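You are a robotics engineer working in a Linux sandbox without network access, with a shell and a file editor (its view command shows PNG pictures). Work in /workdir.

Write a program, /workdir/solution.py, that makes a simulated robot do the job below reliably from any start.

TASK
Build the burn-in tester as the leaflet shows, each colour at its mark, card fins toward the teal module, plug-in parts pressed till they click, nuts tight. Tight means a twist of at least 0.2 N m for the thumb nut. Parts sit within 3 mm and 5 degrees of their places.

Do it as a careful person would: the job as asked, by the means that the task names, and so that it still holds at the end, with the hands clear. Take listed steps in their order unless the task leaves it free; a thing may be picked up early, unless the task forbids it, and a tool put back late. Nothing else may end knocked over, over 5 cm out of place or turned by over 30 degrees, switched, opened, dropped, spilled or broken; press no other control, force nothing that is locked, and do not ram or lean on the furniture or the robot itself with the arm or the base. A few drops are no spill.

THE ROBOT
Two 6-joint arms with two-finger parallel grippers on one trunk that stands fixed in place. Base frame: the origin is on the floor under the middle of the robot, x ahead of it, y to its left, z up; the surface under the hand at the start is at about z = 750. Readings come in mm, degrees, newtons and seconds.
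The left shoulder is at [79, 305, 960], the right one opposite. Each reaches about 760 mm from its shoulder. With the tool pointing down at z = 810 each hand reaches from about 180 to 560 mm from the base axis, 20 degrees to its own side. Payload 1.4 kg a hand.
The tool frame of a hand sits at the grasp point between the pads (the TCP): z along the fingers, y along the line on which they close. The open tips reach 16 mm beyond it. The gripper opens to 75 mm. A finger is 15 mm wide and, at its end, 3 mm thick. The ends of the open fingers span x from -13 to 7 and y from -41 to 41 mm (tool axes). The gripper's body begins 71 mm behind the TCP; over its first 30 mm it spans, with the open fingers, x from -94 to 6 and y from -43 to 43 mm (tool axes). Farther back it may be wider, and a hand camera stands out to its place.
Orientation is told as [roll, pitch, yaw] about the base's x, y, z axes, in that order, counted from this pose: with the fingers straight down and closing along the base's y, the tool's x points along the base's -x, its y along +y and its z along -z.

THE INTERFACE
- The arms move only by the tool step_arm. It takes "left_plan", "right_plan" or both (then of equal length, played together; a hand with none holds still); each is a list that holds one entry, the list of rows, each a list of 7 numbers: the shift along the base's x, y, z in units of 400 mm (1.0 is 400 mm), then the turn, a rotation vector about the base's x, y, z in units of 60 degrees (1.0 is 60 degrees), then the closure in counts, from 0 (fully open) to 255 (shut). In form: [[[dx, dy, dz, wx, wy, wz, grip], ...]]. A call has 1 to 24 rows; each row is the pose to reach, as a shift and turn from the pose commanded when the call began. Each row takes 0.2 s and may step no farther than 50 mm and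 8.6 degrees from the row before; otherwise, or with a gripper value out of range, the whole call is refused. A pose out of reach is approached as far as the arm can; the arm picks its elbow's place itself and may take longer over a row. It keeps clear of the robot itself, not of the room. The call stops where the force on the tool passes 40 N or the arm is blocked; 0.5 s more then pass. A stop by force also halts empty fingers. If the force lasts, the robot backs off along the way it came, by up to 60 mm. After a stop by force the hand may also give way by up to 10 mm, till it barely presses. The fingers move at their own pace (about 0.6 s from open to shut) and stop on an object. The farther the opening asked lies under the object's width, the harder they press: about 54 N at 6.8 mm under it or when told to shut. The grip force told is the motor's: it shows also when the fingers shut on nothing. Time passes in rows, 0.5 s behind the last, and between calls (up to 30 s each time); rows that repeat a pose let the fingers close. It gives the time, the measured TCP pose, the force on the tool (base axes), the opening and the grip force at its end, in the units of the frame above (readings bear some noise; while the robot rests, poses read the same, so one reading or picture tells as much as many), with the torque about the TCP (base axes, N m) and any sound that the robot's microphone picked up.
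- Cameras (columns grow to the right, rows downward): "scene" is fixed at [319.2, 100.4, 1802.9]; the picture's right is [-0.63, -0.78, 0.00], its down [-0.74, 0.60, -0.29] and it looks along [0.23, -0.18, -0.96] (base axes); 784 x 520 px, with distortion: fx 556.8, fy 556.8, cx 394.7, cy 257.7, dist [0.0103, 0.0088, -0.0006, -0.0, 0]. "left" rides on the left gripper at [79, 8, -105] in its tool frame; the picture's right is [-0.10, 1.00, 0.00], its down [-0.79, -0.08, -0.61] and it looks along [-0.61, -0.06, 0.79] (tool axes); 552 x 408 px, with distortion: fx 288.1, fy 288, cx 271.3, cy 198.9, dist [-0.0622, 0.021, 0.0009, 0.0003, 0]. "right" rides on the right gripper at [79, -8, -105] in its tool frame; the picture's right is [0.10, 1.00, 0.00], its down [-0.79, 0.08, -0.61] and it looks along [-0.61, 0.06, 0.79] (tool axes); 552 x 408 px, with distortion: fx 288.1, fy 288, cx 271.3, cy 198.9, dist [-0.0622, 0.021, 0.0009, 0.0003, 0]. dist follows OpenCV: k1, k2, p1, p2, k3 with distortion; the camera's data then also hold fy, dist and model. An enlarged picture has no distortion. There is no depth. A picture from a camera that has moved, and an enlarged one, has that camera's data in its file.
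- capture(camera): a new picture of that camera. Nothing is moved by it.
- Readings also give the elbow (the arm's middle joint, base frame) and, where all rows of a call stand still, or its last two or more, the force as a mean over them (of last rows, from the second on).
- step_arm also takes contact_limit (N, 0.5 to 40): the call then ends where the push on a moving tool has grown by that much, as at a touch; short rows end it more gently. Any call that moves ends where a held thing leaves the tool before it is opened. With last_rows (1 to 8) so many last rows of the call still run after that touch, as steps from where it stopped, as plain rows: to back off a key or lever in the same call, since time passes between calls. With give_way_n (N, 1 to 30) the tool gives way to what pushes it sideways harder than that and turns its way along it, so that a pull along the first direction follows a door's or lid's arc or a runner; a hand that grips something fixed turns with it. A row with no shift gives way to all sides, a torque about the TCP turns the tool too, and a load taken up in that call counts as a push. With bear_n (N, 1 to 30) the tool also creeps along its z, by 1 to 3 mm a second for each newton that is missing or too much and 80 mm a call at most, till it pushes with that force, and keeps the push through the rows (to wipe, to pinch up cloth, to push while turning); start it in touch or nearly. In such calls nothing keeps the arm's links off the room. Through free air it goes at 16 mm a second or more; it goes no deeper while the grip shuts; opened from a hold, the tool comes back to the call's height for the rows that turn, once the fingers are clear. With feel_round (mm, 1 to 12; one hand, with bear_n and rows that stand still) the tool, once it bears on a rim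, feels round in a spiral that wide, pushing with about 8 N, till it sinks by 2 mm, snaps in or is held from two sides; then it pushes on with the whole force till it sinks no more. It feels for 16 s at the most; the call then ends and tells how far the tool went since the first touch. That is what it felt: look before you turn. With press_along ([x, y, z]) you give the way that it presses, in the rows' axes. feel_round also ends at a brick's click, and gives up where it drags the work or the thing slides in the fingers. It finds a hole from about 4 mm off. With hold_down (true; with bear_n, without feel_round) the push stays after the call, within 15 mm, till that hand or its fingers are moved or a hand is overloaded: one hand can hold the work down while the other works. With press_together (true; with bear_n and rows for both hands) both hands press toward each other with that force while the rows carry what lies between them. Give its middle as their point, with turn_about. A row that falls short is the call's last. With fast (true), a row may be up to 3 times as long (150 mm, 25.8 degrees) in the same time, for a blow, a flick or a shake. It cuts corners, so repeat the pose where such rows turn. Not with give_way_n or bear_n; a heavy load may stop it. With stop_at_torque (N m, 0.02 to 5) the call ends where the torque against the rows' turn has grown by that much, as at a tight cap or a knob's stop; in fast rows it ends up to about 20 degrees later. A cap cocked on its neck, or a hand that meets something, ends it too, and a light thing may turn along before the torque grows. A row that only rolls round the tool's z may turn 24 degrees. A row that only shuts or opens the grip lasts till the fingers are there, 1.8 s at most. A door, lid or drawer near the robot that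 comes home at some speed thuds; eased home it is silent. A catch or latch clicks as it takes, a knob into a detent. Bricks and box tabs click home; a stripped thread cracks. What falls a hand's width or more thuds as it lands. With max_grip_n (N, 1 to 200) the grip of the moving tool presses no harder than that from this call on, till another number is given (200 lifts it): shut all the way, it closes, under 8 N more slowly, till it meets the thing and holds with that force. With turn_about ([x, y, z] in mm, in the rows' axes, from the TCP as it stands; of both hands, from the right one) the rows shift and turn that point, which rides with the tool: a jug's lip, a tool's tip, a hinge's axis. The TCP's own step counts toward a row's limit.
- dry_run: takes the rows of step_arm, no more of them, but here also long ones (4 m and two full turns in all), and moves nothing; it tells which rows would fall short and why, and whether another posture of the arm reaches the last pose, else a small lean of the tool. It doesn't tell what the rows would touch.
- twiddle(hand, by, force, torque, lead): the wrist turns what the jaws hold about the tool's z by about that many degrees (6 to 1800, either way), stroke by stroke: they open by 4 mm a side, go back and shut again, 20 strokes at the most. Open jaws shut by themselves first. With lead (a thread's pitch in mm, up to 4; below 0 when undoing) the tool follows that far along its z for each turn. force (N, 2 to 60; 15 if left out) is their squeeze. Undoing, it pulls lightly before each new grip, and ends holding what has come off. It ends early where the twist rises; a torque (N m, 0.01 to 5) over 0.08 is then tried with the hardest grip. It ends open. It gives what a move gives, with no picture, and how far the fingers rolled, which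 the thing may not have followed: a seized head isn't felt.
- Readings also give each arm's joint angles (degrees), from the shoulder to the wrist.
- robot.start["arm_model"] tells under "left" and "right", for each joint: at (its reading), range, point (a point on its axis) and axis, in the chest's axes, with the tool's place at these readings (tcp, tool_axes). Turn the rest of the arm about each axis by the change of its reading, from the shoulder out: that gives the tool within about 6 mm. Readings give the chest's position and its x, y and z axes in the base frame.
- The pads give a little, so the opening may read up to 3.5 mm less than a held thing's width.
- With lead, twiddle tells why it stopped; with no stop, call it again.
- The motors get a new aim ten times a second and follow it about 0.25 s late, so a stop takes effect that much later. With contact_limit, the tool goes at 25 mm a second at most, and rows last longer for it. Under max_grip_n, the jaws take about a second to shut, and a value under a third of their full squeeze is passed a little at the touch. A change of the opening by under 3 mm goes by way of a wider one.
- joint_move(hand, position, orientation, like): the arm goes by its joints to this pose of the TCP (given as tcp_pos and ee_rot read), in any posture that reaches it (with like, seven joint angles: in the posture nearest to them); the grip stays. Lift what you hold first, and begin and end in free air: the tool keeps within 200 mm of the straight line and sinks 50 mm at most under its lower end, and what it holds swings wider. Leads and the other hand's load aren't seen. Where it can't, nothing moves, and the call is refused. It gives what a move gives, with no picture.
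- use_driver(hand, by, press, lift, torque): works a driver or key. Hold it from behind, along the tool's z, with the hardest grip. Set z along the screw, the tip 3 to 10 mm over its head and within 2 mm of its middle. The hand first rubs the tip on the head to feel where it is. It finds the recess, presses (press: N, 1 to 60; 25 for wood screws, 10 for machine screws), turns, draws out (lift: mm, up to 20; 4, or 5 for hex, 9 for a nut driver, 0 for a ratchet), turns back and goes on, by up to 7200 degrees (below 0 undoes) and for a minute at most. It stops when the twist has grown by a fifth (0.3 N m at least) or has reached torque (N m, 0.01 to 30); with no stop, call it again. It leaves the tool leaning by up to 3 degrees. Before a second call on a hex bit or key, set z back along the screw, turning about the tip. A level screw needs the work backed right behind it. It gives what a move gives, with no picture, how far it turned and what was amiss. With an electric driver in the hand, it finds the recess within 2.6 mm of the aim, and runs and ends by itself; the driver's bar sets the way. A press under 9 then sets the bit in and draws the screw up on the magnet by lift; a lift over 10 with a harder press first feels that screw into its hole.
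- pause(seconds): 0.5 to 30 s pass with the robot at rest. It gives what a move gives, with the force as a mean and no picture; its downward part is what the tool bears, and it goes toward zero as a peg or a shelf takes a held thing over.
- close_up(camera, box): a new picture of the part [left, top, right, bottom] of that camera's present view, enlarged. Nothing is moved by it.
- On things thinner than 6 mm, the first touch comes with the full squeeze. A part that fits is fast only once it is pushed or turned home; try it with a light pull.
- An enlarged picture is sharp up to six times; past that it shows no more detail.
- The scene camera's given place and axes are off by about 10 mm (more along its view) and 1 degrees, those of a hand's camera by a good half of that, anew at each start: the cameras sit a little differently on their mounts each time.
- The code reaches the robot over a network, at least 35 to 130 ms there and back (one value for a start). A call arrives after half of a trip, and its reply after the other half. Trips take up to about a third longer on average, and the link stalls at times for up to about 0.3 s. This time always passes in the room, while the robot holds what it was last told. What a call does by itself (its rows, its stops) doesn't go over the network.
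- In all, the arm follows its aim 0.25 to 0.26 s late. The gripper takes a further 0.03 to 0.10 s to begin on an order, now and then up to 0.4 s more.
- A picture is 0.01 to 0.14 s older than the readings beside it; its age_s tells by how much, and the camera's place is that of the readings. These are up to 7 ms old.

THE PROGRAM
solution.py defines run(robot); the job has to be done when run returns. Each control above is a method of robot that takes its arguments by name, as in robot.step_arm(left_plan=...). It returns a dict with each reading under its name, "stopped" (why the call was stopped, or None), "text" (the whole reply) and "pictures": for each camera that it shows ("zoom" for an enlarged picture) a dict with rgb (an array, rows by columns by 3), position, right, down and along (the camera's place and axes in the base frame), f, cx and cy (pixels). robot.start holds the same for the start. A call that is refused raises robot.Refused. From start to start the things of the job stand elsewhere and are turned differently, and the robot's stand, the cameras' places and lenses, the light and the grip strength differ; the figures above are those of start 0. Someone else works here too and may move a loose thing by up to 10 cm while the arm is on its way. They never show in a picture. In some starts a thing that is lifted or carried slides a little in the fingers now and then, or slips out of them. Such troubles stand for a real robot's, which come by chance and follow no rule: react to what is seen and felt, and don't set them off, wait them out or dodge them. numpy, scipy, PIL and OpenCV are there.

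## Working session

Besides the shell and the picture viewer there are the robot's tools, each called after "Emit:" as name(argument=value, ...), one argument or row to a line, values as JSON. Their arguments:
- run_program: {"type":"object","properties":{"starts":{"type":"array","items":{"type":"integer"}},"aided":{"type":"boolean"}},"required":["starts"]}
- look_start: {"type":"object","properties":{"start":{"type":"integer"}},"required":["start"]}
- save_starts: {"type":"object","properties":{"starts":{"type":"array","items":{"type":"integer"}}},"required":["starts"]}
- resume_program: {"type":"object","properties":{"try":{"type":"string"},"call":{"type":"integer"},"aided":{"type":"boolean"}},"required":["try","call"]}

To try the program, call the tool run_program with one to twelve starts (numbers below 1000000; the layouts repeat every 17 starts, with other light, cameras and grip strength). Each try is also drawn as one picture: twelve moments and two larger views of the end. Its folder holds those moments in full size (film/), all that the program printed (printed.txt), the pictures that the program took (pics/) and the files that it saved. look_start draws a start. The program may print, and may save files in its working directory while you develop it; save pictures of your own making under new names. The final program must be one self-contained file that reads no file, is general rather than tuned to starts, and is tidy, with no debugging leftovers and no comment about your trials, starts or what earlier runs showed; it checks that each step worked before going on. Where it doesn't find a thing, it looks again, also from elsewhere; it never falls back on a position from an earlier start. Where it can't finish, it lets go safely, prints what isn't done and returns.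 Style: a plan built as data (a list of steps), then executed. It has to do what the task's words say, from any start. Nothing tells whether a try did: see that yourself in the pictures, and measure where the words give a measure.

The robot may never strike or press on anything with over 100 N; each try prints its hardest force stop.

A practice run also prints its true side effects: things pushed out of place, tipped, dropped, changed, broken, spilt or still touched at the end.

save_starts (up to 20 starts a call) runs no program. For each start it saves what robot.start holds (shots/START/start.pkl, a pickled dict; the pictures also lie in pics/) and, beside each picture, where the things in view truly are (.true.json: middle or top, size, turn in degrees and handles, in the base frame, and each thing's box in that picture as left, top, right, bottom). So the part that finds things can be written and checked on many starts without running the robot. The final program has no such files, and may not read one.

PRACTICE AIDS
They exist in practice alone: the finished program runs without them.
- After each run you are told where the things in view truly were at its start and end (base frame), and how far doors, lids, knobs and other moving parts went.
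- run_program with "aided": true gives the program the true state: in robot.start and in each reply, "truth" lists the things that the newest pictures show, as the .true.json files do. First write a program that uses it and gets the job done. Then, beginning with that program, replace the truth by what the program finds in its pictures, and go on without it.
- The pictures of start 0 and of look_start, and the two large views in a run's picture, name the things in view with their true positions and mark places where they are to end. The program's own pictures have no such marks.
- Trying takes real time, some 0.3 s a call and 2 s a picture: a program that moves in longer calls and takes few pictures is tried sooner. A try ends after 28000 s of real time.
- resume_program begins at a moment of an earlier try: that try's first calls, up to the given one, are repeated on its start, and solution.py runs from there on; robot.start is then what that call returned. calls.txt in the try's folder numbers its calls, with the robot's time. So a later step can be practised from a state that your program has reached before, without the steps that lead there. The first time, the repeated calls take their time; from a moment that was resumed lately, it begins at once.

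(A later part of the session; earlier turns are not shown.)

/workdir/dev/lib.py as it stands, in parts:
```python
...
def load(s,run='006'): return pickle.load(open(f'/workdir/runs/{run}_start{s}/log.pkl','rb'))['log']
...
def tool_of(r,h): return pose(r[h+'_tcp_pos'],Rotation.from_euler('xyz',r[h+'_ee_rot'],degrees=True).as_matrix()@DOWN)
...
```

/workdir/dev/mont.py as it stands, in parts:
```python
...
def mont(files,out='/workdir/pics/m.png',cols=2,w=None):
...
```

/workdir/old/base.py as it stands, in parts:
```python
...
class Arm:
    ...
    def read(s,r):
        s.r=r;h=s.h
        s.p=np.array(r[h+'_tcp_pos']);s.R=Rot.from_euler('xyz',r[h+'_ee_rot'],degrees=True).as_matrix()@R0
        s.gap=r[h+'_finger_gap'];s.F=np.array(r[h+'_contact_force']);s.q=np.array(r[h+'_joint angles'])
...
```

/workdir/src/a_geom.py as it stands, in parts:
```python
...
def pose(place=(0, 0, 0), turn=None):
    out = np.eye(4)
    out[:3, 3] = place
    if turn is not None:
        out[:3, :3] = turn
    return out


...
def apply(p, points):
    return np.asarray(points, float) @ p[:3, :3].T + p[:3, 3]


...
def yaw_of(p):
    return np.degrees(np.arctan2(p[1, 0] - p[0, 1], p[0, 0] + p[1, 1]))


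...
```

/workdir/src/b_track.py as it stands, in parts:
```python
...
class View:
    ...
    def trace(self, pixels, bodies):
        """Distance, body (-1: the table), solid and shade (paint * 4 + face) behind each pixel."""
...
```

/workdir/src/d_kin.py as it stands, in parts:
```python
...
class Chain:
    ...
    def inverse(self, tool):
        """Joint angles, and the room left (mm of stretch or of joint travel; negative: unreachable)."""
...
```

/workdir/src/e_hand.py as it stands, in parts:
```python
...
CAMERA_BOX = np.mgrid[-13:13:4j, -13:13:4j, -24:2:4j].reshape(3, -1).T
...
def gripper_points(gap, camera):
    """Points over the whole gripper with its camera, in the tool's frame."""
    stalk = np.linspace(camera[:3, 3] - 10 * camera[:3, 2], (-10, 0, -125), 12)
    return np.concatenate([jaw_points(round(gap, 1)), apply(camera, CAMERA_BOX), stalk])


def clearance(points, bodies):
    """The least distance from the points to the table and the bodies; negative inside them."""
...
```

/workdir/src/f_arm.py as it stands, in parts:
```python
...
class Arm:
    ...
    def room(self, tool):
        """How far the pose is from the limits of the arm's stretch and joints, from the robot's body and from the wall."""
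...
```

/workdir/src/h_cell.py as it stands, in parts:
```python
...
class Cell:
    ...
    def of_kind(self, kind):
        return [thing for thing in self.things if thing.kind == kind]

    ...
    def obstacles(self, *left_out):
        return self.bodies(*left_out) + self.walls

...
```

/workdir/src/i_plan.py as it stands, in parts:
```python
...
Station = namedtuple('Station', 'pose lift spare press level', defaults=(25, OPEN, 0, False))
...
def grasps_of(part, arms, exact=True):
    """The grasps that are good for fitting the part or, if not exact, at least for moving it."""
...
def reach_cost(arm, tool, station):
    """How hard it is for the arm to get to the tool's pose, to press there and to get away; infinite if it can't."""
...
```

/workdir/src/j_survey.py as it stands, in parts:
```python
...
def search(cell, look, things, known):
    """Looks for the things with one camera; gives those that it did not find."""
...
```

```bash
cd /workdir; cat > /tmp/a.py <<'EOF'
from h import *
R='/workdir/runs/047_start69/pics/'
ims=[cv2.imread(R+n+'.png') for n in ('000_scene','011_right','014_right','017_right')]
ims=[ims[0]]+[i[::-1,::-1] for i in ims[1:]]
mont(ims,cols=2,w=560)
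EOF
dev/py /tmp/a.py; sed -n '/STEP 23/,$p' runs/047_start70/log.txt | grep -v " miss" | sed -n 15,30p | cut -c1-190;  awk '$1>658 && $1<=680' runs/047_start70/trace.txt | cut -c1-300 | grep -v close_up | tail -12; sed -n 5,18p runs/047_start69/trace.txt | grep step_arm | cut -c1-220
```

```text
1721  gripped [-1.1 0.7 -0.3 0.2 0.1 0.4] 23.10
1723  lifted 23.10
1725 TROUBLE fit nut 1 of 2 the nut slipped out of the fingers
1727   resync left [0.6 0.7 -1.9 -0.2 -0.4 0.1] [0.0 0.0 0.0 0.0 0.0 0.0]
1736   locate chassis 0.76 0.73 0.88 627 0.88 [399.2 -31.1 -0.7 0.0 -0.3 -2.3]
1740   locate card rack 1.02 0.93 1.00 298 1.00 [427.2 229.6 3.4 -0.0 -0.1 -6.5]
1743   locate fan tray 1.02 0.96 0.17 411 0.10 [659.5 183.5 2.1 0.5 -0.5 31.5]
1745   locate fan tray 0.82 0.95 0.17 401 0.10 [659.8 183.4 1.0 0.5 -0.5 31.5]
1747   locate fan tray 0.79 0.95 0.33 412 0.20 [659.7 183.4 1.1 0.5 -0.5 31.5]
1749   locate fuse strip 0.97 0.97 1.00 414 1.00 [425.0 -261.0 -0.6 0.1 -0.0 -0.4]
1751   locate bar rest 0.99 0.97 1.00 301 1.00 [647.3 -350.1 1.3 0.1 -0.1 -11.2]
1765  spots nut 0.26 [275.1 117.4 767.6] 0.12 [678.4 -399.5 767.6] 0.08 [818.2 379.2 767.6] 0.08 [621.4 384.8 767.6]
1780   anyhow nut 0.18 0.50 0.21 0.04 [-7.8 -1.6 0.7 2.1 3.3 0.7] [261.3 118.8 -125.3 20.5 23.2 -68.5]
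1780   anyhow nut 0.12 0.51 0.11 0.15 [2.1 0.2 0.2 -4.6 3.2 4.6] [260.2 128.1 -88.5 61.5 48.5 -89.0]
1781   anyhow nut 0.24 0.53 0.11 0.11 [-5.9 11.3 0.2 -0.2 0.2 0.1] [255.2 135.1 -80.5 -4.7 88.2 -117.5]
1781   anyhow nut 0.15 0.50 0.21 0.14 [-7.2 -11.4 1.5 4.7 -8.2 2.0] [263.7 110.9 -152.3 -15.7 -3.6 -18.8]
664 step_arm {'left_plan': '3 rows to [-1.3, 2.7, -25.9, 0.8, -0.5, 2.0, 124.1]'} -> t1005.9 [277.3, 150.0, 796.1] [4.0, -0.3, 61.2] F[-2.8, 0.8, 1.2] T[-0.02, 0.04, 0.03] g38.1/0.1 
665 step_arm {'left_plan': '2 rows to [-0.6, -2.2, -9.3, -0.5, 0.2, 0.2, 124.1]'} -> t1006.9 [278.0, 147.5, 786.2] [4.1, 0.0, 61.4] F[4.5, -1.1, -1.0] T[0.05, 0.06, -0.04] g38.1/0.1 
666 step_arm {'left_plan': '3 rows to [-0.3, 1.2, -19.6, 0.2, -0.2, 0.0, 124.1]'} -> t1008.0 [277.2, 148.9, 767.4] [4.2, 0.0, 61.5] F[0.3, 0.0, 0.7] T[-0.02, 0.01, -0.04] g38.1/0.1 
667 step_arm {'left_plan': '1 rows to [0.0, 0.0, 0.0, 0.0, 0.0, 0.0, 255.0]', 'max_grip_n': 200} -> t1009.0 [276.2, 148.9, 766.5] [4.2, -0.2, 61.8] F[0.4, -0.6, 0.4] T[0.03, -0.01, -0.01] g23.1/53.1 
668 step_arm {'left_plan': '4 rows to [2.8, -1.4, 31.6, -0.1, -0.7, 0.3, 255.0]'} -> t1010.4 [275.6, 148.9, 794.7] [4.2, -0.4, 61.9] F[-0.1, 0.5, -2.8] T[-0.02, -0.04, -0.03] g23.1/53.0 
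669 step_arm {'left_plan': '9 rows to [126.8, -91.6, 91.6, -0.0, 0.6, -2.0, 255.0]'} -> t1012.6 [362.6, 87.2, 886.3] [3.9, -0.3, 60.9] F[-2.3, 0.6, -1.2] T[0.0, 0.0, 0.04] g0.0/40.4 heard: thud, thud, thud | stopped in row 8 (left hand): the held thing left the tool; the commanded pose is now the me
670 step_arm {'left_plan': '3 rows to [0.0, -0.0, 0.0, 0.0, 0.0, 0.0, 255.0]'} -> t1013.8 [362.4, 87.1, 886.7] [3.9, -0.3, 60.9] F[-0.5, 0.4, -1.1] T[0.01, -0.06, 0.0] g0.0/40.5 
671 step_arm {'left_plan': '1 rows to [0.0, 0.0, 0.0, 0.0, 0.0, 0.0, 221.0]'} -> t1014.8 [362.6, 87.3, 886.7] [3.9, -0.3, 60.9] F[-0.2, -0.1, -0.1] T[-0.02, -0.01, 0.02] g9.9/0.1 
672 step_arm {'left_plan': '5 rows to [0.6, 0.0, 58.6, -0.2, -0.3, 0.0, 221.0]'} -> t1016.4 [362.3, 86.5, 943.5] [4.4, -0.3, 60.8] F[-0.4, 0.7, -1.0] T[-0.07, 0.01, -0.04] g9.9/0.2 
673 step_arm {'right_plan': '3 rows to [1.7, -0.8, -0.2, -0.3, 0.0, -0.1, 124.1]'} -> t1017.5 [201.8, -353.5, 960.5] [0.9, -1.4, -8.6] F[-0.6, 0.7, -1.3] T[-0.02, 0.05, 0.0] g39.1/0.0 
674 step_arm {'left_plan': '18 rows to [-182.3, 308.5, 13.3, -6.5, 0.9, -51.1, 221.0]'} -> t1021.8 [182.3, 396.0, 960.1] [-0.8, 3.9, 9.6] F[3.2, 2.3, 1.2] T[0.02, -0.05, -0.02] g9.9/0.1 
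675 capture {'camera': 'scene'} -> 
5 step_arm {'right_plan': '13 rows to [180.9, 222.8, -71.2, 1.8, -4.9, 44.3, 0.0]'} -> t10.1 [379.7, -138.6, 888.5] [0.3, -5.5, 34.2] F[0.4, -0.4, 0.3] T[0.01, -0.01, 0.04] g75.0/0.0 
6 step_arm {'right_plan': '1 rows to [0.0, 0.0, 0.0, 0.0, 0.0, 0.0, 119.0]'} -> t11.1 [380.2, -138.8, 888.4] [0.3, -5.6, 34.1] F[-0.2, -0.1, 1.0] T[-0.02, 0.04, 0.0] g40.0/0.1 
8 step_arm {'right_plan': '1 rows to [0.0, 0.0, 0.0, 0.0, 0.0, 0.0, 0.0]'} -> t12.2 [380.1, -138.8, 888.0] [0.3, -5.4, 34.3] F[1.0, -0.3, -0.3] T[-0.01, 0.01, -0.02] g75.0/0.0 
11 step_arm {'right_plan': '13 rows to [34.5, 103.3, -14.4, 11.9, -31.9, -54.5, 0.0]'} -> t22.4 [416.2, -34.4, 877.6] [10.2, -36.8, -25.5] F[-1.0, -1.9, 1.3] T[-0.02, 0.04, 0.03] g75.0/0.0 
13 step_arm {'right_plan': '15 rows to [53.9, -135.7, 22.6, -20.4, -0.3, 67.3, 0.0]'} -> t27.7 [467.1, -169.9, 893.7] [-12.5, -31.7, 55.5] F[1.8, 1.3, 1.6] T[-0.07, 0.08, -0.13] g75.0/0.0 
15 step_arm {'left_plan': '3 rows to [1.6, 1.6, 0.2, 0.3, 0.0, 0.0, 0.0]'} -> t30.4 [199.2, 400.2, 960.6] [0.0, 0.2, 10.0] F[0.1, -0.1, 0.6] T[0.05, 0.04, -0.02] g75.0/0.1 
16 step_arm {'right_plan': '3 rows to [-0.4, 0.4, -1.6, -0.1, 0.3, -0.1, 0.0]'} -> t31.7 [466.8, -170.7, 893.8] [-12.4, -31.6, 55.4] F[-1.6, -0.7, -0.8] T[0.03, 0.03, -0.03] g75.0/0.0 
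17 step_arm {'right_plan': '1 rows to [0.0, 0.0, 0.0, 0.0, 0.0, 0.0, 0.0]'} -> t32.5 [466.8, -170.6, 893.9] [-12.4, -31.6, 55.4] F[-0.9, -0.7, -0.1] T[0.0, -0.01, -0.03] g75.0/0.1 
18 step_arm {'right_plan': '5 rows to [-10.6, -21.8, 52.5, -0.5, -0.1, 0.1, 0.0]'} -> t34.1 [456.3, -192.1, 943.7] [-12.7, -31.1, 55.4] F[1.6, 0.7, -0.5] T[0.03, -0.05, 0.0] g75.0/0.1 
```

View /workdir/pics/m.png

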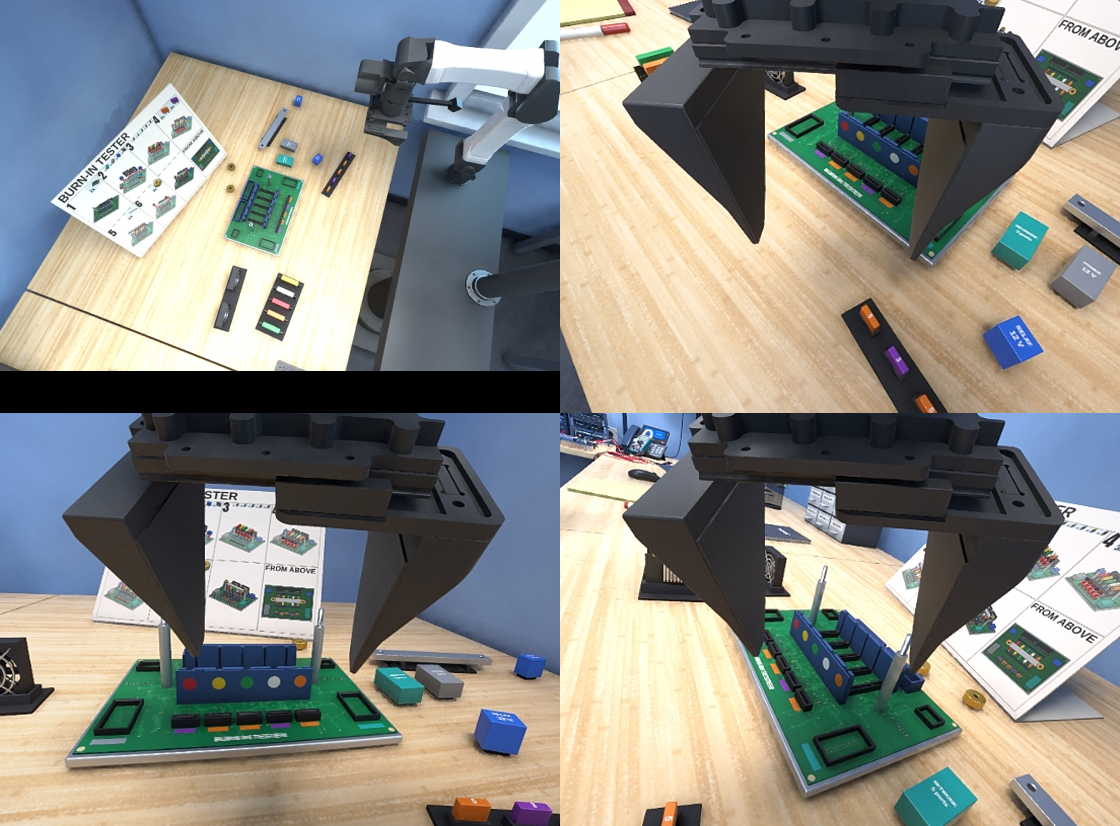

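```bash
cd /workdir; awk '$1>697 && $1<=712' runs/047_start68/trace.txt | cut -c1-330; for f in runs/0{3,4}*/log.txt; do grep -A8 "== drag" $f | grep -E "drag|over|touch|under|pinched|drawn" | cut -c5-90 | tr '\n' ';' | sed "s|^|$(dirname $f | cut -c6-) |; s|$|\n|" | grep drag | sed 's/ [-0-9.]* [-0-9.]* [-0-9.]*\] \[/] [/g' | cut -c1-330; done | tail -14; echo; for f in runs/0{35,44,45,47}*/log.txt; do sed -n '1,/STEP 1 /p' $f | grep -E "(right|left) chassis" | head -6 | awk '{printf "%s ",$4}'; echo -n "| "; done
```

```text
698 step_arm {'right_plan': '15 rows to [338.6, -114.0, -116.5, 11.1, -63.0, -9.8, 193.8]'} -> t1046.6 [748.4, -267.2, 798.9] [-66.4, -2.4, 95.4] F[-9.1, -0.5, 1.3] T[0.05, -0.07, -0.05] g18.3/0.0 
699 close_up {'camera': 'right', 'box': [189, 57, 373, 193]} -> 
700 step_arm {'right_plan': '3 rows to [27.7, 6.5, -8.4, 0.6, 0.6, -4.1, 193.8]'} -> t1048.3 [777.4, -262.0, 796.1] [-66.4, -2.9, 91.6] F[1.3, -1.4, -1.8] T[-0.03, -0.04, 0.1] g18.3/0.1 
701 step_arm {'right_plan': '2 rows to [10.3, -5.1, -7.7, -0.2, 0.0, -0.4, 193.8]'} -> t1049.2 [787.1, -263.1, 788.6] [-66.4, -2.6, 91.2] F[-16.5, -2.3, 5.2] T[0.01, -0.1, 0.02] g18.3/0.0 
702 step_arm {'right_plan': '1 rows to [4.5, 1.1, -3.2, 0.4, 0.0, 0.5, 193.8]'} -> t1050.0 [791.8, -263.8, 785.7] [-66.4, -2.9, 91.6] F[-2.4, -0.2, 2.7] T[0.03, -0.01, -0.07] g18.3/0.1 
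703 step_arm {'right_plan': '5 rows to [-6.3, 0.0, -26.7, -0.3, 3.1, -0.5, 193.8]'} -> t1051.6 [794.3, -262.1, 776.3] [-65.9, -2.6, 91.1] F[-15.1, -1.6, 6.7] T[0.08, 0.04, 0.04] g18.3/0.1 
704 step_arm {'right_plan': '7 rows to [13.6, -0.1, -0.7, 0.0, 0.1, 0.5, 193.8]'} -> t1053.5 [804.3, -263.5, 770.0] [-66.4, -2.6, 91.3] F[-2.0, 0.6, 2.7] T[0.06, 0.15, 0.01] g18.1/0.1 
705 step_arm {'right_plan': '1 rows to [0.0, 0.0, 0.0, 0.0, 0.0, 0.0, 255.0]', 'max_grip_n': 20} -> t1054.9 [812.4, -262.6, 801.9] [-69.5, -2.8, 91.5] F[-5.4, -0.3, 5.8] T[0.04, -0.11, -0.01] g9.2/22.3 
706 step_arm {'right_plan': '21 rows to [-59.7, 0.0, 26.1, 0.2, -3.7, -0.3, 255.0]'} -> t1055.7 [804.1, -262.9, 773.2] [-66.3, -2.2, 91.4] F[-0.2, 0.3, -1.0] T[0.02, -0.03, -0.04] g0.0/16.2 stopped in row 2 (right hand): the held thing left the tool; the commanded pose is now the measured one
707 step_arm {'right_plan': '1 rows to [0.0, 0.0, 0.0, 0.0, 0.0, 0.0, 180.2]'} -> t1056.7 [806.0, -263.0, 776.9] [-67.6, -2.3, 91.5] F[-17.3, -1.7, 7.1] T[0.09, 0.04, 0.01] g21.7/0.0 
708 step_arm {'right_plan': '24 rows to [-68.7, -2.1, 10.4, 0.7, -0.5, -0.2, 180.2]'} -> t1062.1 [737.2, -266.7, 779.8] [-66.8, -2.6, 91.1] F[3.5, 0.3, -1.8] T[0.0, 0.05, 0.01] g21.8/0.0 
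709 step_arm {'right_plan': '3 rows to [-8.9, -0.4, 0.4, 0.1, 0.1, -0.0, 180.2]'} -> t1063.2 [727.0, -268.7, 780.4] [-66.3, -2.6, 91.1] F[10.3, 2.4, -5.1] T[-0.05, 0.11, -0.05] g22.0/0.0 
710 step_arm {'right_plan': '1 rows to [0.0, 0.0, 0.0, 0.0, 0.0, 0.0, 180.2]'} -> t1064.0 [726.2, -267.4, 779.6] [-66.1, -2.6, 91.2] F[2.0, -0.6, -2.2] T[-0.01, 0.02, 0.03] g22.0/0.1 
711 step_arm {'right_plan': '5 rows to [-50.0, -1.9, 22.7, -0.2, 0.3, -0.1, 180.2]'} -> t1065.8 [672.5, -267.4, 797.3] [-64.9, -2.7, 90.9] F[6.7, 1.0, -5.6] T[-0.02, 0.09, 0.03] g22.0/0.0 
712 step_arm {'right_plan': '22 rows to [36.5, 6.1, 3.8, 78.8, 8.0, -50.3, 124.1]'} -> t1077.0 [714.2, -260.5, 809.2] [4.9, -54.2, -9.4] F[2.3, -1.1, 1.0] T[-0.02, 0.11, 0.02] g37.9/0.1 
030_start30  == drag nut right -64;  over [-9.3 -6.9 5.4 0.1 0.2 -0.2];  touch [-8.3 -5.5 -0.9] [-4.5 -1.8 4.8];  under [3.1 -0.9 -0.8] [-4.3 -2.7 3.9];
030_start37  == drag nut right -64;  over [-11.1 -3.1 6.1 -0.0 -0.0 -0.0];  touch [-10.1 -2.1 -0.4] [1.1 0.7 2.0];  under [1.6 0.3 0.0] [-4.5 -1.6 4.4];
035_start51  == drag nut right -64;  over [-10.4 -5.1 5.7 -0.2 -0.1 -0.1];  touch [-8.7 -5.4 -0.7] [-1.6 -0.5 4.2];  under [2.5 1.5 0.0] [2.8 0.3 1.5];
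044_start1020  == drag nut right -64;  over [-11.3 -2.6 6.2 -0.0 0.1 -0.0];  touch [-10.1 -2.0 0.1] [1.8 1.4 0.7];  under [1.5 1.4 -0.4] [-6.9 -1.7 4.3];
044_start1023  == drag nut right -64;  over [-11.0 -3.7 5.8 0.0 -0.1 -0.1];  touch [-9.9 -1.9 -0.2] [-5.3 -1.2 3.5];  under [3.1 1.2 0.0] [-4.3 -0.9 3.5];
045_start1037  == drag nut right -64;  over [-10.8 -5.2 6.5 -0.0 -0.1 0.1];  touch [-9.8 -5.5 -1.4] [-4.5 -1.5 4.7];  under [1.1 2.1 -1.5] [-13.0 -4.9 6.3];
047_start68  == drag nut right -64;  over [-12.6 -3.2 6.5 0.0 0.2 -0.3];  touch [-8.9 -3.4 -2.4] [-10.8 -4.0 6.5];  under [2.1 0.8 -1.9] [-4.5 -1.1 3.2]; == drag nut right -64;  over [-11.7 -0.4 6.6 0.2 -0.0 0.3];  touch [-9.3 1.2 -2.7] [-15.1 -1.6 6.7];  under [0.8 -0.1 -9.1] [-2.0 0.6 2.7];
047_start71  == drag nut right -64;  over [-11.7 -3.3 5.9 0.3 0.2 -0.0];  touch [-9.9 0.5 0.1] [2.6 0.5 0.2];  under [2.4 0.5 -0.3] [-5.1 -1.4 3.7];

0.90 0.74 0.92 0.95 0.77 0.93 | 0.95 0.77 0.93 0.96 0.77 0.93 | 0.73 0.92 0.94 0.79 0.94 | 0.91 0.78 0.92 0.93 0.80 0.92 | | 0.91 0.80 0.94 0.94 0.76 0.92 | 0.90 0.78 0.94 0.92 0.79 0.94 | | 0.88 0.77 0.93 0.92 0.81 0.94 | 0.93 0.75 0.93 0.94 0.79 0.94 | 0.95 0.78 0.91 0.96 0.80 0.94 | 0.92 0.77 0.91 0.95 0.80 0.93 | 0.74 0.93 0.95 0.77 0.94 | 0.77 0.95 0.95 0.77 0.92 | 0.90 0.77 0.94 0.97 0.80 0.94 | 0.96 0.75 0.91 0.95 0.80 0.94 | 0.90 0.77 0.93 0.92 0.77 0.93 | 0.90 0.79 0.93 0.89 0.79 0.94 | 0.91 0.78 0.92 0.94 0.82 0.93 | 0.88 0.77 0.95 0.94 0.80 0.93 | 0.95 0.78 0.91 0.96 0.79 0.93 | 0.94 0.78 0.91 0.95 0.77 0.94 | 0.78 0.92 0.97 0.80 0.95 | 0.93 0.79 0.94 0.96 0.71 0.94 | 0.91 0.78 0.93 0.96 0.78 0.93 | 0.95 0.79 0.93 0.94 0.82 0.94 | 0.93 0.76 0.94 0.95 0.79 0.93 | 0.95 0.81 0.94 0.94 0.81 0.94 | 0.91 0.79 0.91 0.94 0.75 0.92 | 0.93 0.80 0.91 0.94 0.81 0.93 | 0.88 0.77 0.94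 0.95 0.76 0.93 | 0.94 0.76 0.92 0.93 0.78 0.93 | 0.95 0.79 0.95 0.96 0.76 0.94 | 0.88 0.75 0.92 0.93 0.78 0.92 | 0.90 0.77 0.93 0.94 0.81 0.94 | 0.90 0.77 0.92 0.96 0.76 0.92 | 0.89 0.76 0.91 0.94 0.71 0.90 | 0.87 0.79 0.90 0.94 0.76 0.93 | 0.96 0.80 0.94 0.96 0.80 0.93 | 0.97 0.78 0.93 0.94 0.79 0.93 | 0.96 0.79 0.93 0.91 0.81 0.94 | 0.92 0.75 0.92 0.93 0.77 0.92 | 0.96 0.77 0.94 0.96 0.80 0.93 | 0.91 0.77 0.93 0.94 0.76 0.93 | 0.64 0.65 0.80 0.80 0.92 0.93 | 0.96 0.78 0.93 0.95 0.81 0.95 | 0.89 0.77 0.94 0.91 0.79 0.93 | 0.90 0.73 0.94 0.94 0.77 0.93 | 
```

```bash
cd /workdir; cat src/d_kin.py | sed -n 1,79p; cat > /tmp/a.py <<'EOF'
from h import *
c=pickle.load(open('/workdir/runs/047_start68/ck_23.pkl','rb'));arm=c.arms['right']
print(arm.errors[:18])
for run in ('047_start68','047_start71','045_start1037','044_start1020','035_start51'):
    L=open(f'/workdir/runs/{run}/trace.txt').read().split('\n')
    for i,l in enumerate(L):
        if "'max_grip_n': 20}" in l:
            o=[]
            for l in L[i-3:i+2]:
                m=re.search(r'-> t\S+ (\[.*?\]) (\[.*?\])',l)
                T=tool_of(dict(right_tcp_pos=eval(m[1]),right_ee_rot=eval(m[2])),'right');a,room=arm.chain.inverse(T)
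                o.append('x%.0f z%.0f room%.1f J3 %.1f'%(T[0,3],T[2,3],room,a[2]))
            print(run,' | '.join(o))
EOF
dev/py /tmp/a.py
```

```text
# ---------------------------------------------------------------- kinematics

JOINTS = [0, 1, 3, 4, 5, 6]


class Chain:
    """Forward and closed-form inverse kinematics of one arm."""

    def __init__(self, model, chest):
        self.at = np.array(model['at'])[JOINTS]
        self.range = np.array(model['range'])[JOINTS]
        self.points = np.array(model['point'])[JOINTS] + chest
        self.axes = np.array(model['axis'])[JOINTS]
        self.axes /= np.linalg.norm(self.axes, axis=1)[:, None]
        u, _, v = np.linalg.svd(np.array(model['tool_axes']).T)
        self.tool = pose(np.array(model['tcp']) + chest, u @ v)
        tool, points, axes = self.forward([0, 0, 90, 0, 90, 0])
        self.base, self.shoulder = points[0, :2], np.array([points[1, 0] - points[0, 0], points[1, 2]])
        self.upper = points[2, 2] - points[1, 2]
        forearm = (points[3] - points[2])[[0, 2]]
        self.lower, self.kink = norm(forearm), np.degrees(np.arctan2(forearm[1], forearm[0]))
        self.wrist = points[4, 0] - points[3, 0]
        self.wrist_in_tool = apply(inv(tool), (points[4, 0], points[3, 1], points[3, 2]))
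        self.signs = np.sign([axes[0, 2], axes[4, 2], axes[5, 0]])

    def forward(self, angles):
        """The tool's pose, and a point on and the direction of each joint's axis."""
        turn, shift = np.eye(3), np.zeros(3)
        points, axes = np.zeros((2, 6, 3))
        for i in range(6):
            points[i], axes[i] = turn @ self.points[i] + shift, turn @ self.axes[i]
            turn = turn @ rot(self.axes[i] * (angles[i] - self.at[i]))
            shift = points[i] - turn @ self.points[i]
        return pose(shift, turn) @ self.tool, points, axes

    def wrist_angles(self, tool):
        """Heading of the arm's plane, and the tool's pitch, swing and roll relative to it."""
        centre = apply(tool, self.wrist_in_tool)
        heading = np.degrees(np.arctan2(centre[1] - self.base[1], centre[0] - self.base[0]))
        local = rot(-Z * heading) @ tool[:3, :3]
        pitch = np.degrees(np.arctan2(-local[2, 2], local[0, 2]))
        swing = np.degrees(np.arcsin(np.clip(local[1, 2], -1, 1)))
        rest = rot(-Z * swing) @ rot(-Y * pitch) @ local
        return heading, pitch, swing, np.degrees(np.arctan2(rest[2, 1], rest[1, 1]))

    def polar(self, tool):
        """Radius, bearing and height of the TCP about the shoulder, then the wrist's angles."""
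        dx, dy = tool[:2, 3] - self.base
        return np.array([np.hypot(dx, dy), np.arctan2(dy, dx), tool[2, 3], *self.wrist_angles(tool)])

    def from_polar(self, values):
        radius, bearing, height, heading, pitch, swing, roll = values
        turn = rot(Z * heading) @ rot(Y * pitch) @ rot(Z * swing) @ rot(X * roll) @ rot(Y * 90)
        return pose((*(self.base + radius * np.array([np.cos(bearing), np.sin(bearing)])), height), turn)

    def margin(self, angles):
        return 4 * min((angles - self.range[:, 0]).min(), (self.range[:, 1] - angles).min())

    def inverse(self, tool):
        """Joint angles, and the room left (mm of stretch or of joint travel; negative: unreachable)."""
        centre = apply(tool, self.wrist_in_tool)
        heading, pitch, swing, roll = self.wrist_angles(tool)
        out = norm(centre[:2] - self.base) - self.shoulder[0] - self.wrist * np.cos(np.radians(pitch))
        up = centre[2] - self.shoulder[1] + self.wrist * np.sin(np.radians(pitch))
        span = np.hypot(out, up)
        bend = np.arccos(np.clip((span ** 2 - self.upper ** 2 - self.lower ** 2) / (2 * self.upper * self.lower), -1, 1))
        lift = np.degrees(np.arctan2(out, up) - np.arctan2(self.lower * np.sin(bend), self.upper + self.lower * np.cos(bend)))
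        elbow = np.degrees(bend) + self.kink
        angles = np.array([heading * self.signs[0], lift, elbow, pitch - lift - elbow + 90,
                           90 + swing * self.signs[1], roll * self.signs[2]])
        return angles, min(self.upper + self.lower - span, self.margin(angles))

    def jacobian(self, angles, point=None):
        """Twist of the tool (at point) for one degree of each joint."""
        tool, points, axes = self.forward(angles)
        point = tool[:3, 3] if point is None else point
        return np.r_[np.radians(np.cross(axes, point - points)).T, axes.T]

[-0.29  1.22 -0.83 -0.15 -0.68  0.02  0.4   0.66 -0.    2.33  0.82 -2.07 -0.84  0.17 -0.85 -0.13  0.16 -0.08]
047_start68 x734 z785 room47.5 J3 63.3 | x738 z776 room42.9 J3 60.8 | x749 z777 room31.1 J3 53.8 | x751 z780 room30.4 J3 53.3 | x684 z782 room98.4 J3 85.7
047_start68 x792 z786 room15.4 J3 41.8 | x794 z776 room10.1 J3 36.5 | x804 z770 room0.2 J3 16.6 | x812 z802 room0.3 J3 17.5 | x804 z773 room0.7 J3 19.9
047_start71 x744 z788 room66.1 J3 72.4 | x746 z782 room62.9 J3 70.9 | x758 z781 room50.7 J3 65.0 | x759 z783 room50.1 J3 64.7 | x700 z788 room103.3 J3 89.6
045_start1037 x737 z785 room53.3 J3 66.3 | x738 z777 room50.2 J3 64.7 | x749 z777 room37.6 J3 57.8 | x750 z780 room37.2 J3 57.6 | x684 z783 room105.0 J3 88.2
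044_start1020 x735 z783 room46.3 J3 62.7 | x736 z777 room44.2 J3 61.5 | x748 z777 room32.1 J3 54.4 | x751 z782 room31.4 J3 54.0 | x685 z782 room98.4 J3 85.7
035_start51 x738 z784 room50.8 J3 65.1 | x740 z777 room47.8 J3 63.5 | x751 z778 room35.2 J3 56.3 | x752 z781 room34.6 J3 56.0 | x686 z782 room102.9 J3 87.4
```

```bash
cd /workdir; cat > /tmp/a.py <<'EOF'
from h import *
c=pickle.load(open('/workdir/runs/047_start61/ck_8.pkl','rb'));A=list(c.arms.values())
for p in c.of_kind('fan'):
    print(p.pose[:3,3],yaw_of(p.pose))
    B=c.obstacles(p)
    for g in grasps_of(p,A,False):
        tool=p.pose@g.pose;r=reach_cost(g.arm,tool,Station(p.pose))
        if r<np.inf:
            pts=gripper_points(g.opening,g.arm.camera);far=pts[pts[:,2]<=-12];tips=pts[pts[:,2]>-12]
            print(g.arm.side,g.width,g.tilt,round(g.pose[2,3]),'cost %.0f reach %.0f room %.0f tips %.1f'%(g.cost,r,g.arm.room(tool),clearance(apply(tool,tips),B)),[round(clearance(apply(tool,far-Z*b),B),1) for b in (0,14,28,41,55)],'cam',[round(clearance(apply(tool,apply(g.arm.camera,CAMERA_BOX)-Z*b),B),1) for b in (0,14,28)])
EOF
dev/py /tmp/a.py; for r in 031_start44 044_start1030 030_start27; do grep -A6 -E "== .*fan" runs/$r/log.txt | grep -E "== |at \[|TROUBLE" | cut -c1-110; done;  grep -E "missed|stroke|chassis|TROUBLE|turned" <(sed -n '/STEP 23/,$p' runs/047_start63/log.txt) | cut -c1-130 | head -24; grep -E "missed|stroke|TROUBLE|turned" <(sed -n '/STEP 23/,$p' runs/047_start66/log.txt) | cut -c1-130 | head -8
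```

```text
[711.71  81.22 754.  ] 0.5720485263172636
left 60 52 55 cost 20 reach 67 room 6 tips 22.5 [-0.8, -4.6, -4.7, 3.2, 11.5] cam [-0.8, -4.6, -4.7]
left 60 53 55 cost 20 reach 43 room 9 tips 22.6 [-0.8, -3.5, -3.4, -0.2, 7.8] cam [-0.8, -3.5, -3.4]
left 60 54 55 cost 21 reach 21 room 12 tips 22.6 [-0.8, -2.4, -2.8, -3.8, 4.1] cam [-0.8, -2.4, -2.8]
left 60 58 54 cost 23 reach 5 room 24 tips 22.7 [-0.8, -4.7, -4.4, -3.6, -3.3] cam [-0.8, -4.7, -4.4]
left 60 62 54 cost 25 reach 0 room 35 tips 22.8 [-0.8, -0.7, -1.3, -4.5, -4.6] cam [-0.8, -0.7, -1.3]
left 60 66 53 cost 27 reach 0 room 45 tips 22.8 [-0.7, -0.7, -0.7, -4.1, -4.0] cam [-0.7, -0.7, -0.7]
left 60 70 53 cost 29 reach 0 room 53 tips 22.9 [-7.4, -2.6, -1.9, -2.4, -3.0] cam [-7.4, -2.6, -1.9]
left 60 53 62 cost 34 reach 48 room 8 tips 23.4 [-0.2, -1.8, -1.0, 6.4, 14.7] cam [-0.2, -1.8, -1.0]
left 60 54 62 cost 35 reach 25 room 12 tips 23.3 [-0.8, -4.0, -4.4, 3.1, 10.9] cam [-0.8, -4.0, -4.4]
left 60 58 61 cost 37 reach 5 room 24 tips 23.3 [-0.8, -3.1, -2.8, -2.5, -3.7] cam [-0.8, -3.1, -2.8]
left 60 62 61 cost 39 reach 0 room 35 tips 23.3 [-0.8, -0.7, -5.0, -4.5, -4.6] cam [-0.8, -0.7, -5.0]
left 60 66 60 cost 41 reach 0 room 45 tips 23.3 [-1.0, -0.7, -0.6, -4.1, -4.6] cam [-1.0, -0.7, -0.6]
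left 60 70 60 cost 43 reach 0 room 53 tips 23.3 [-0.4, -0.9, -0.6, -1.5, -4.8] cam [-0.4, -0.9, -0.6]
[712.66 -14.77 754.  ] 0.5720485263172636
left 60 70 53 cost 29 reach 55 room 6 tips 22.9 [-7.4, -2.6, 2.1, 6.6, 8.3] cam [-7.4, -2.6, 2.1]
left 60 70 60 cost 43 reach 52 room 6 tips 23.3 [-0.4, 4.4, 9.1, 13.6, 10.4] cam [-0.4, 4.4, 9.1]
right 60 62 54 cost 25 reach 47 room 7 tips 22.8 [17.9, 24.5, 31.0, 26.1, 19.7] cam [17.9, 24.5, 31.0]
right 60 66 53 cost 27 reach 13 room 17 tips 22.8 [6.2, 11.9, 17.6, 20.6, 13.4] cam [6.2, 11.9, 17.6]
right 60 70 53 cost 29 reach 4 room 25 tips 22.9 [-5.3, -0.5, 4.2, 8.7, 7.6] cam [-5.3, -0.5, 4.2]
right 60 62 61 cost 39 reach 49 room 7 tips 23.3 [23.8, 31.5, 38.0, 29.2, 25.6] cam [24.9, 31.5, 38.0]
right 60 66 60 cost 41 reach 13 room 17 tips 23.3 [13.2, 18.9, 24.6, 24.7, 15.3] cam [13.2, 18.9, 24.6]
right 60 70 60 cost 43 reach 4 room 25 tips 23.3 [1.7, 6.5, 11.2, 15.7, 10.7] cam [1.7, 6.5, 11.2]
 553 ==  fan left 60 54 71.66
 634 == stage fan right 66 0 [380.0 -310.0 0.0 0.0 0.0 -45.0]
 673 ==  fan right 60 12 3.52
 680  at [-0.9 0.1 0.8 0.1 0.2 -0.1] [-0.3 -0.3 2.4]
 630 ==  fan left 60 54 103.53
 692 == stage fan right 66 0 [380.0 -310.0 0.0 0.0 0.0 -30.0]
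 724 ==  fan right 60 12 3.52
 731  at [0.7 -0.9 0.0 -0.0 0.0 0.1] [-1.8 -0.8 1.9]
 543 ==  fan left 60 54 85.33
 729 ==  fan left 60 30 9.00
 736  at [-0.3 0.8 -1.2 -0.1 -0.1 0.1] [-2.7 -0.2 1.1]
1700 right chassis 0.84 398 [-1.2 1.3 0.0 -0.0 0.1 0.1] 1.86
1705 right chassis 0.87 349 [0.1 0.1 0.2 -0.0 -0.1 -0.0] 0.22
1733  turned 5.79 0.90 23.00
1743 right chassis 0.74 356 [-0.3 1.0 -0.2 0.0 0.0 0.1] 1.25
1753  stroke 1 [2.6 -3.2 0.3 -0.7 -0.9 -0.0] 23.70 None
1773  stroke 2 [1.0 -1.1 -1.3 -0.7 -0.5 0.2] 23.70 None
1785  stroke 3 [-0.8 14.7 -2.8 1.0 -4.4 152.4] 17.10 stopped in row 4 (right hand): the held thing left the tool; the commanded po
1785 TROUBLE tighten nut 1 of 2 the fingers missed the nut
1823   locate chassis 0.66 0.65 0.85 532 0.85 [395.6 -82.5 -0.1 -0.2 0.2 -3.6]
1848 right chassis 0.73 358 [-0.4 0.7 -0.5 0.0 0.0 0.1] 1.25
1863  stroke 4 [3.6 -4.2 -0.5 -0.7 0.8 -0.3] 23.50 None
1883  stroke 5 [1.6 -2.0 -1.6 -0.5 0.9 -0.2] 23.70 None
1894  stroke 6 [-1.5 15.1 -3.9 2.1 -3.3 153.0] 13.30 stopped in row 4 (right hand): the held thing left the tool; the commanded po
1894 TROUBLE tighten nut 1 of 2 the fingers missed the nut
1923   locate chassis 0.63 0.63 0.82 512 0.82 [395.7 -82.3 0.1 -0.3 0.3 -3.7]
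1948 right chassis 0.78 398 [-0.4 0.3 -0.4 -0.0 0.0 0.1] 0.45
1963  stroke 7 [1.2 -1.2 -1.7 -0.6 1.0 0.2] 25.00 None
1977  stroke 8 [2.5 -2.4 -0.1 -0.0 1.2 -0.1] 25.10 None
1995  stroke 9 [4.4 -1.4 0.2 -0.8 0.8 -0.0] 23.70 None
2021  stroke 10 [4.4 -1.0 -0.0 -0.7 0.6 0.1] 23.50 None
2048  stroke 11 [2.7 -1.0 2.4 -0.7 0.8 0.1] 23.70 None
2074  stroke 12 [4.0 -1.1 0.1 -0.7 0.7 0.1] 23.70 None
2099  stroke 13 [3.2 -1.0 0.4 -0.8 0.8 0.3] 23.70 None
2124  stroke 14 [3.5 -1.0 0.4 -0.7 1.0 0.3] 23.70 None
1763  turned 5.58 1.01 23.00
1786  stroke 1 [2.9 -1.0 -0.3 -0.3 -0.6 -0.2] 23.80 None
1796  stroke 2 [1.7 0.3 0.8 -0.1 -0.9 0.1] 23.80 None
1807  stroke 3 [2.2 -0.3 0.4 -0.1 -0.9 -0.0] 23.80 None
1818  stroke 4 [2.8 -1.0 -0.4 -0.1 -0.9 0.1] 23.80 None
1830  stroke 5 [2.9 -0.9 -0.3 -0.3 -1.0 -0.3] 23.80 None
1845  stroke 6 [2.3 -0.2 -0.2 0.1 -0.6 0.1] 23.80 None
1858  stroke 7 [1.8 0.2 0.1 -0.3 -0.9 0.2] 23.80 None
```

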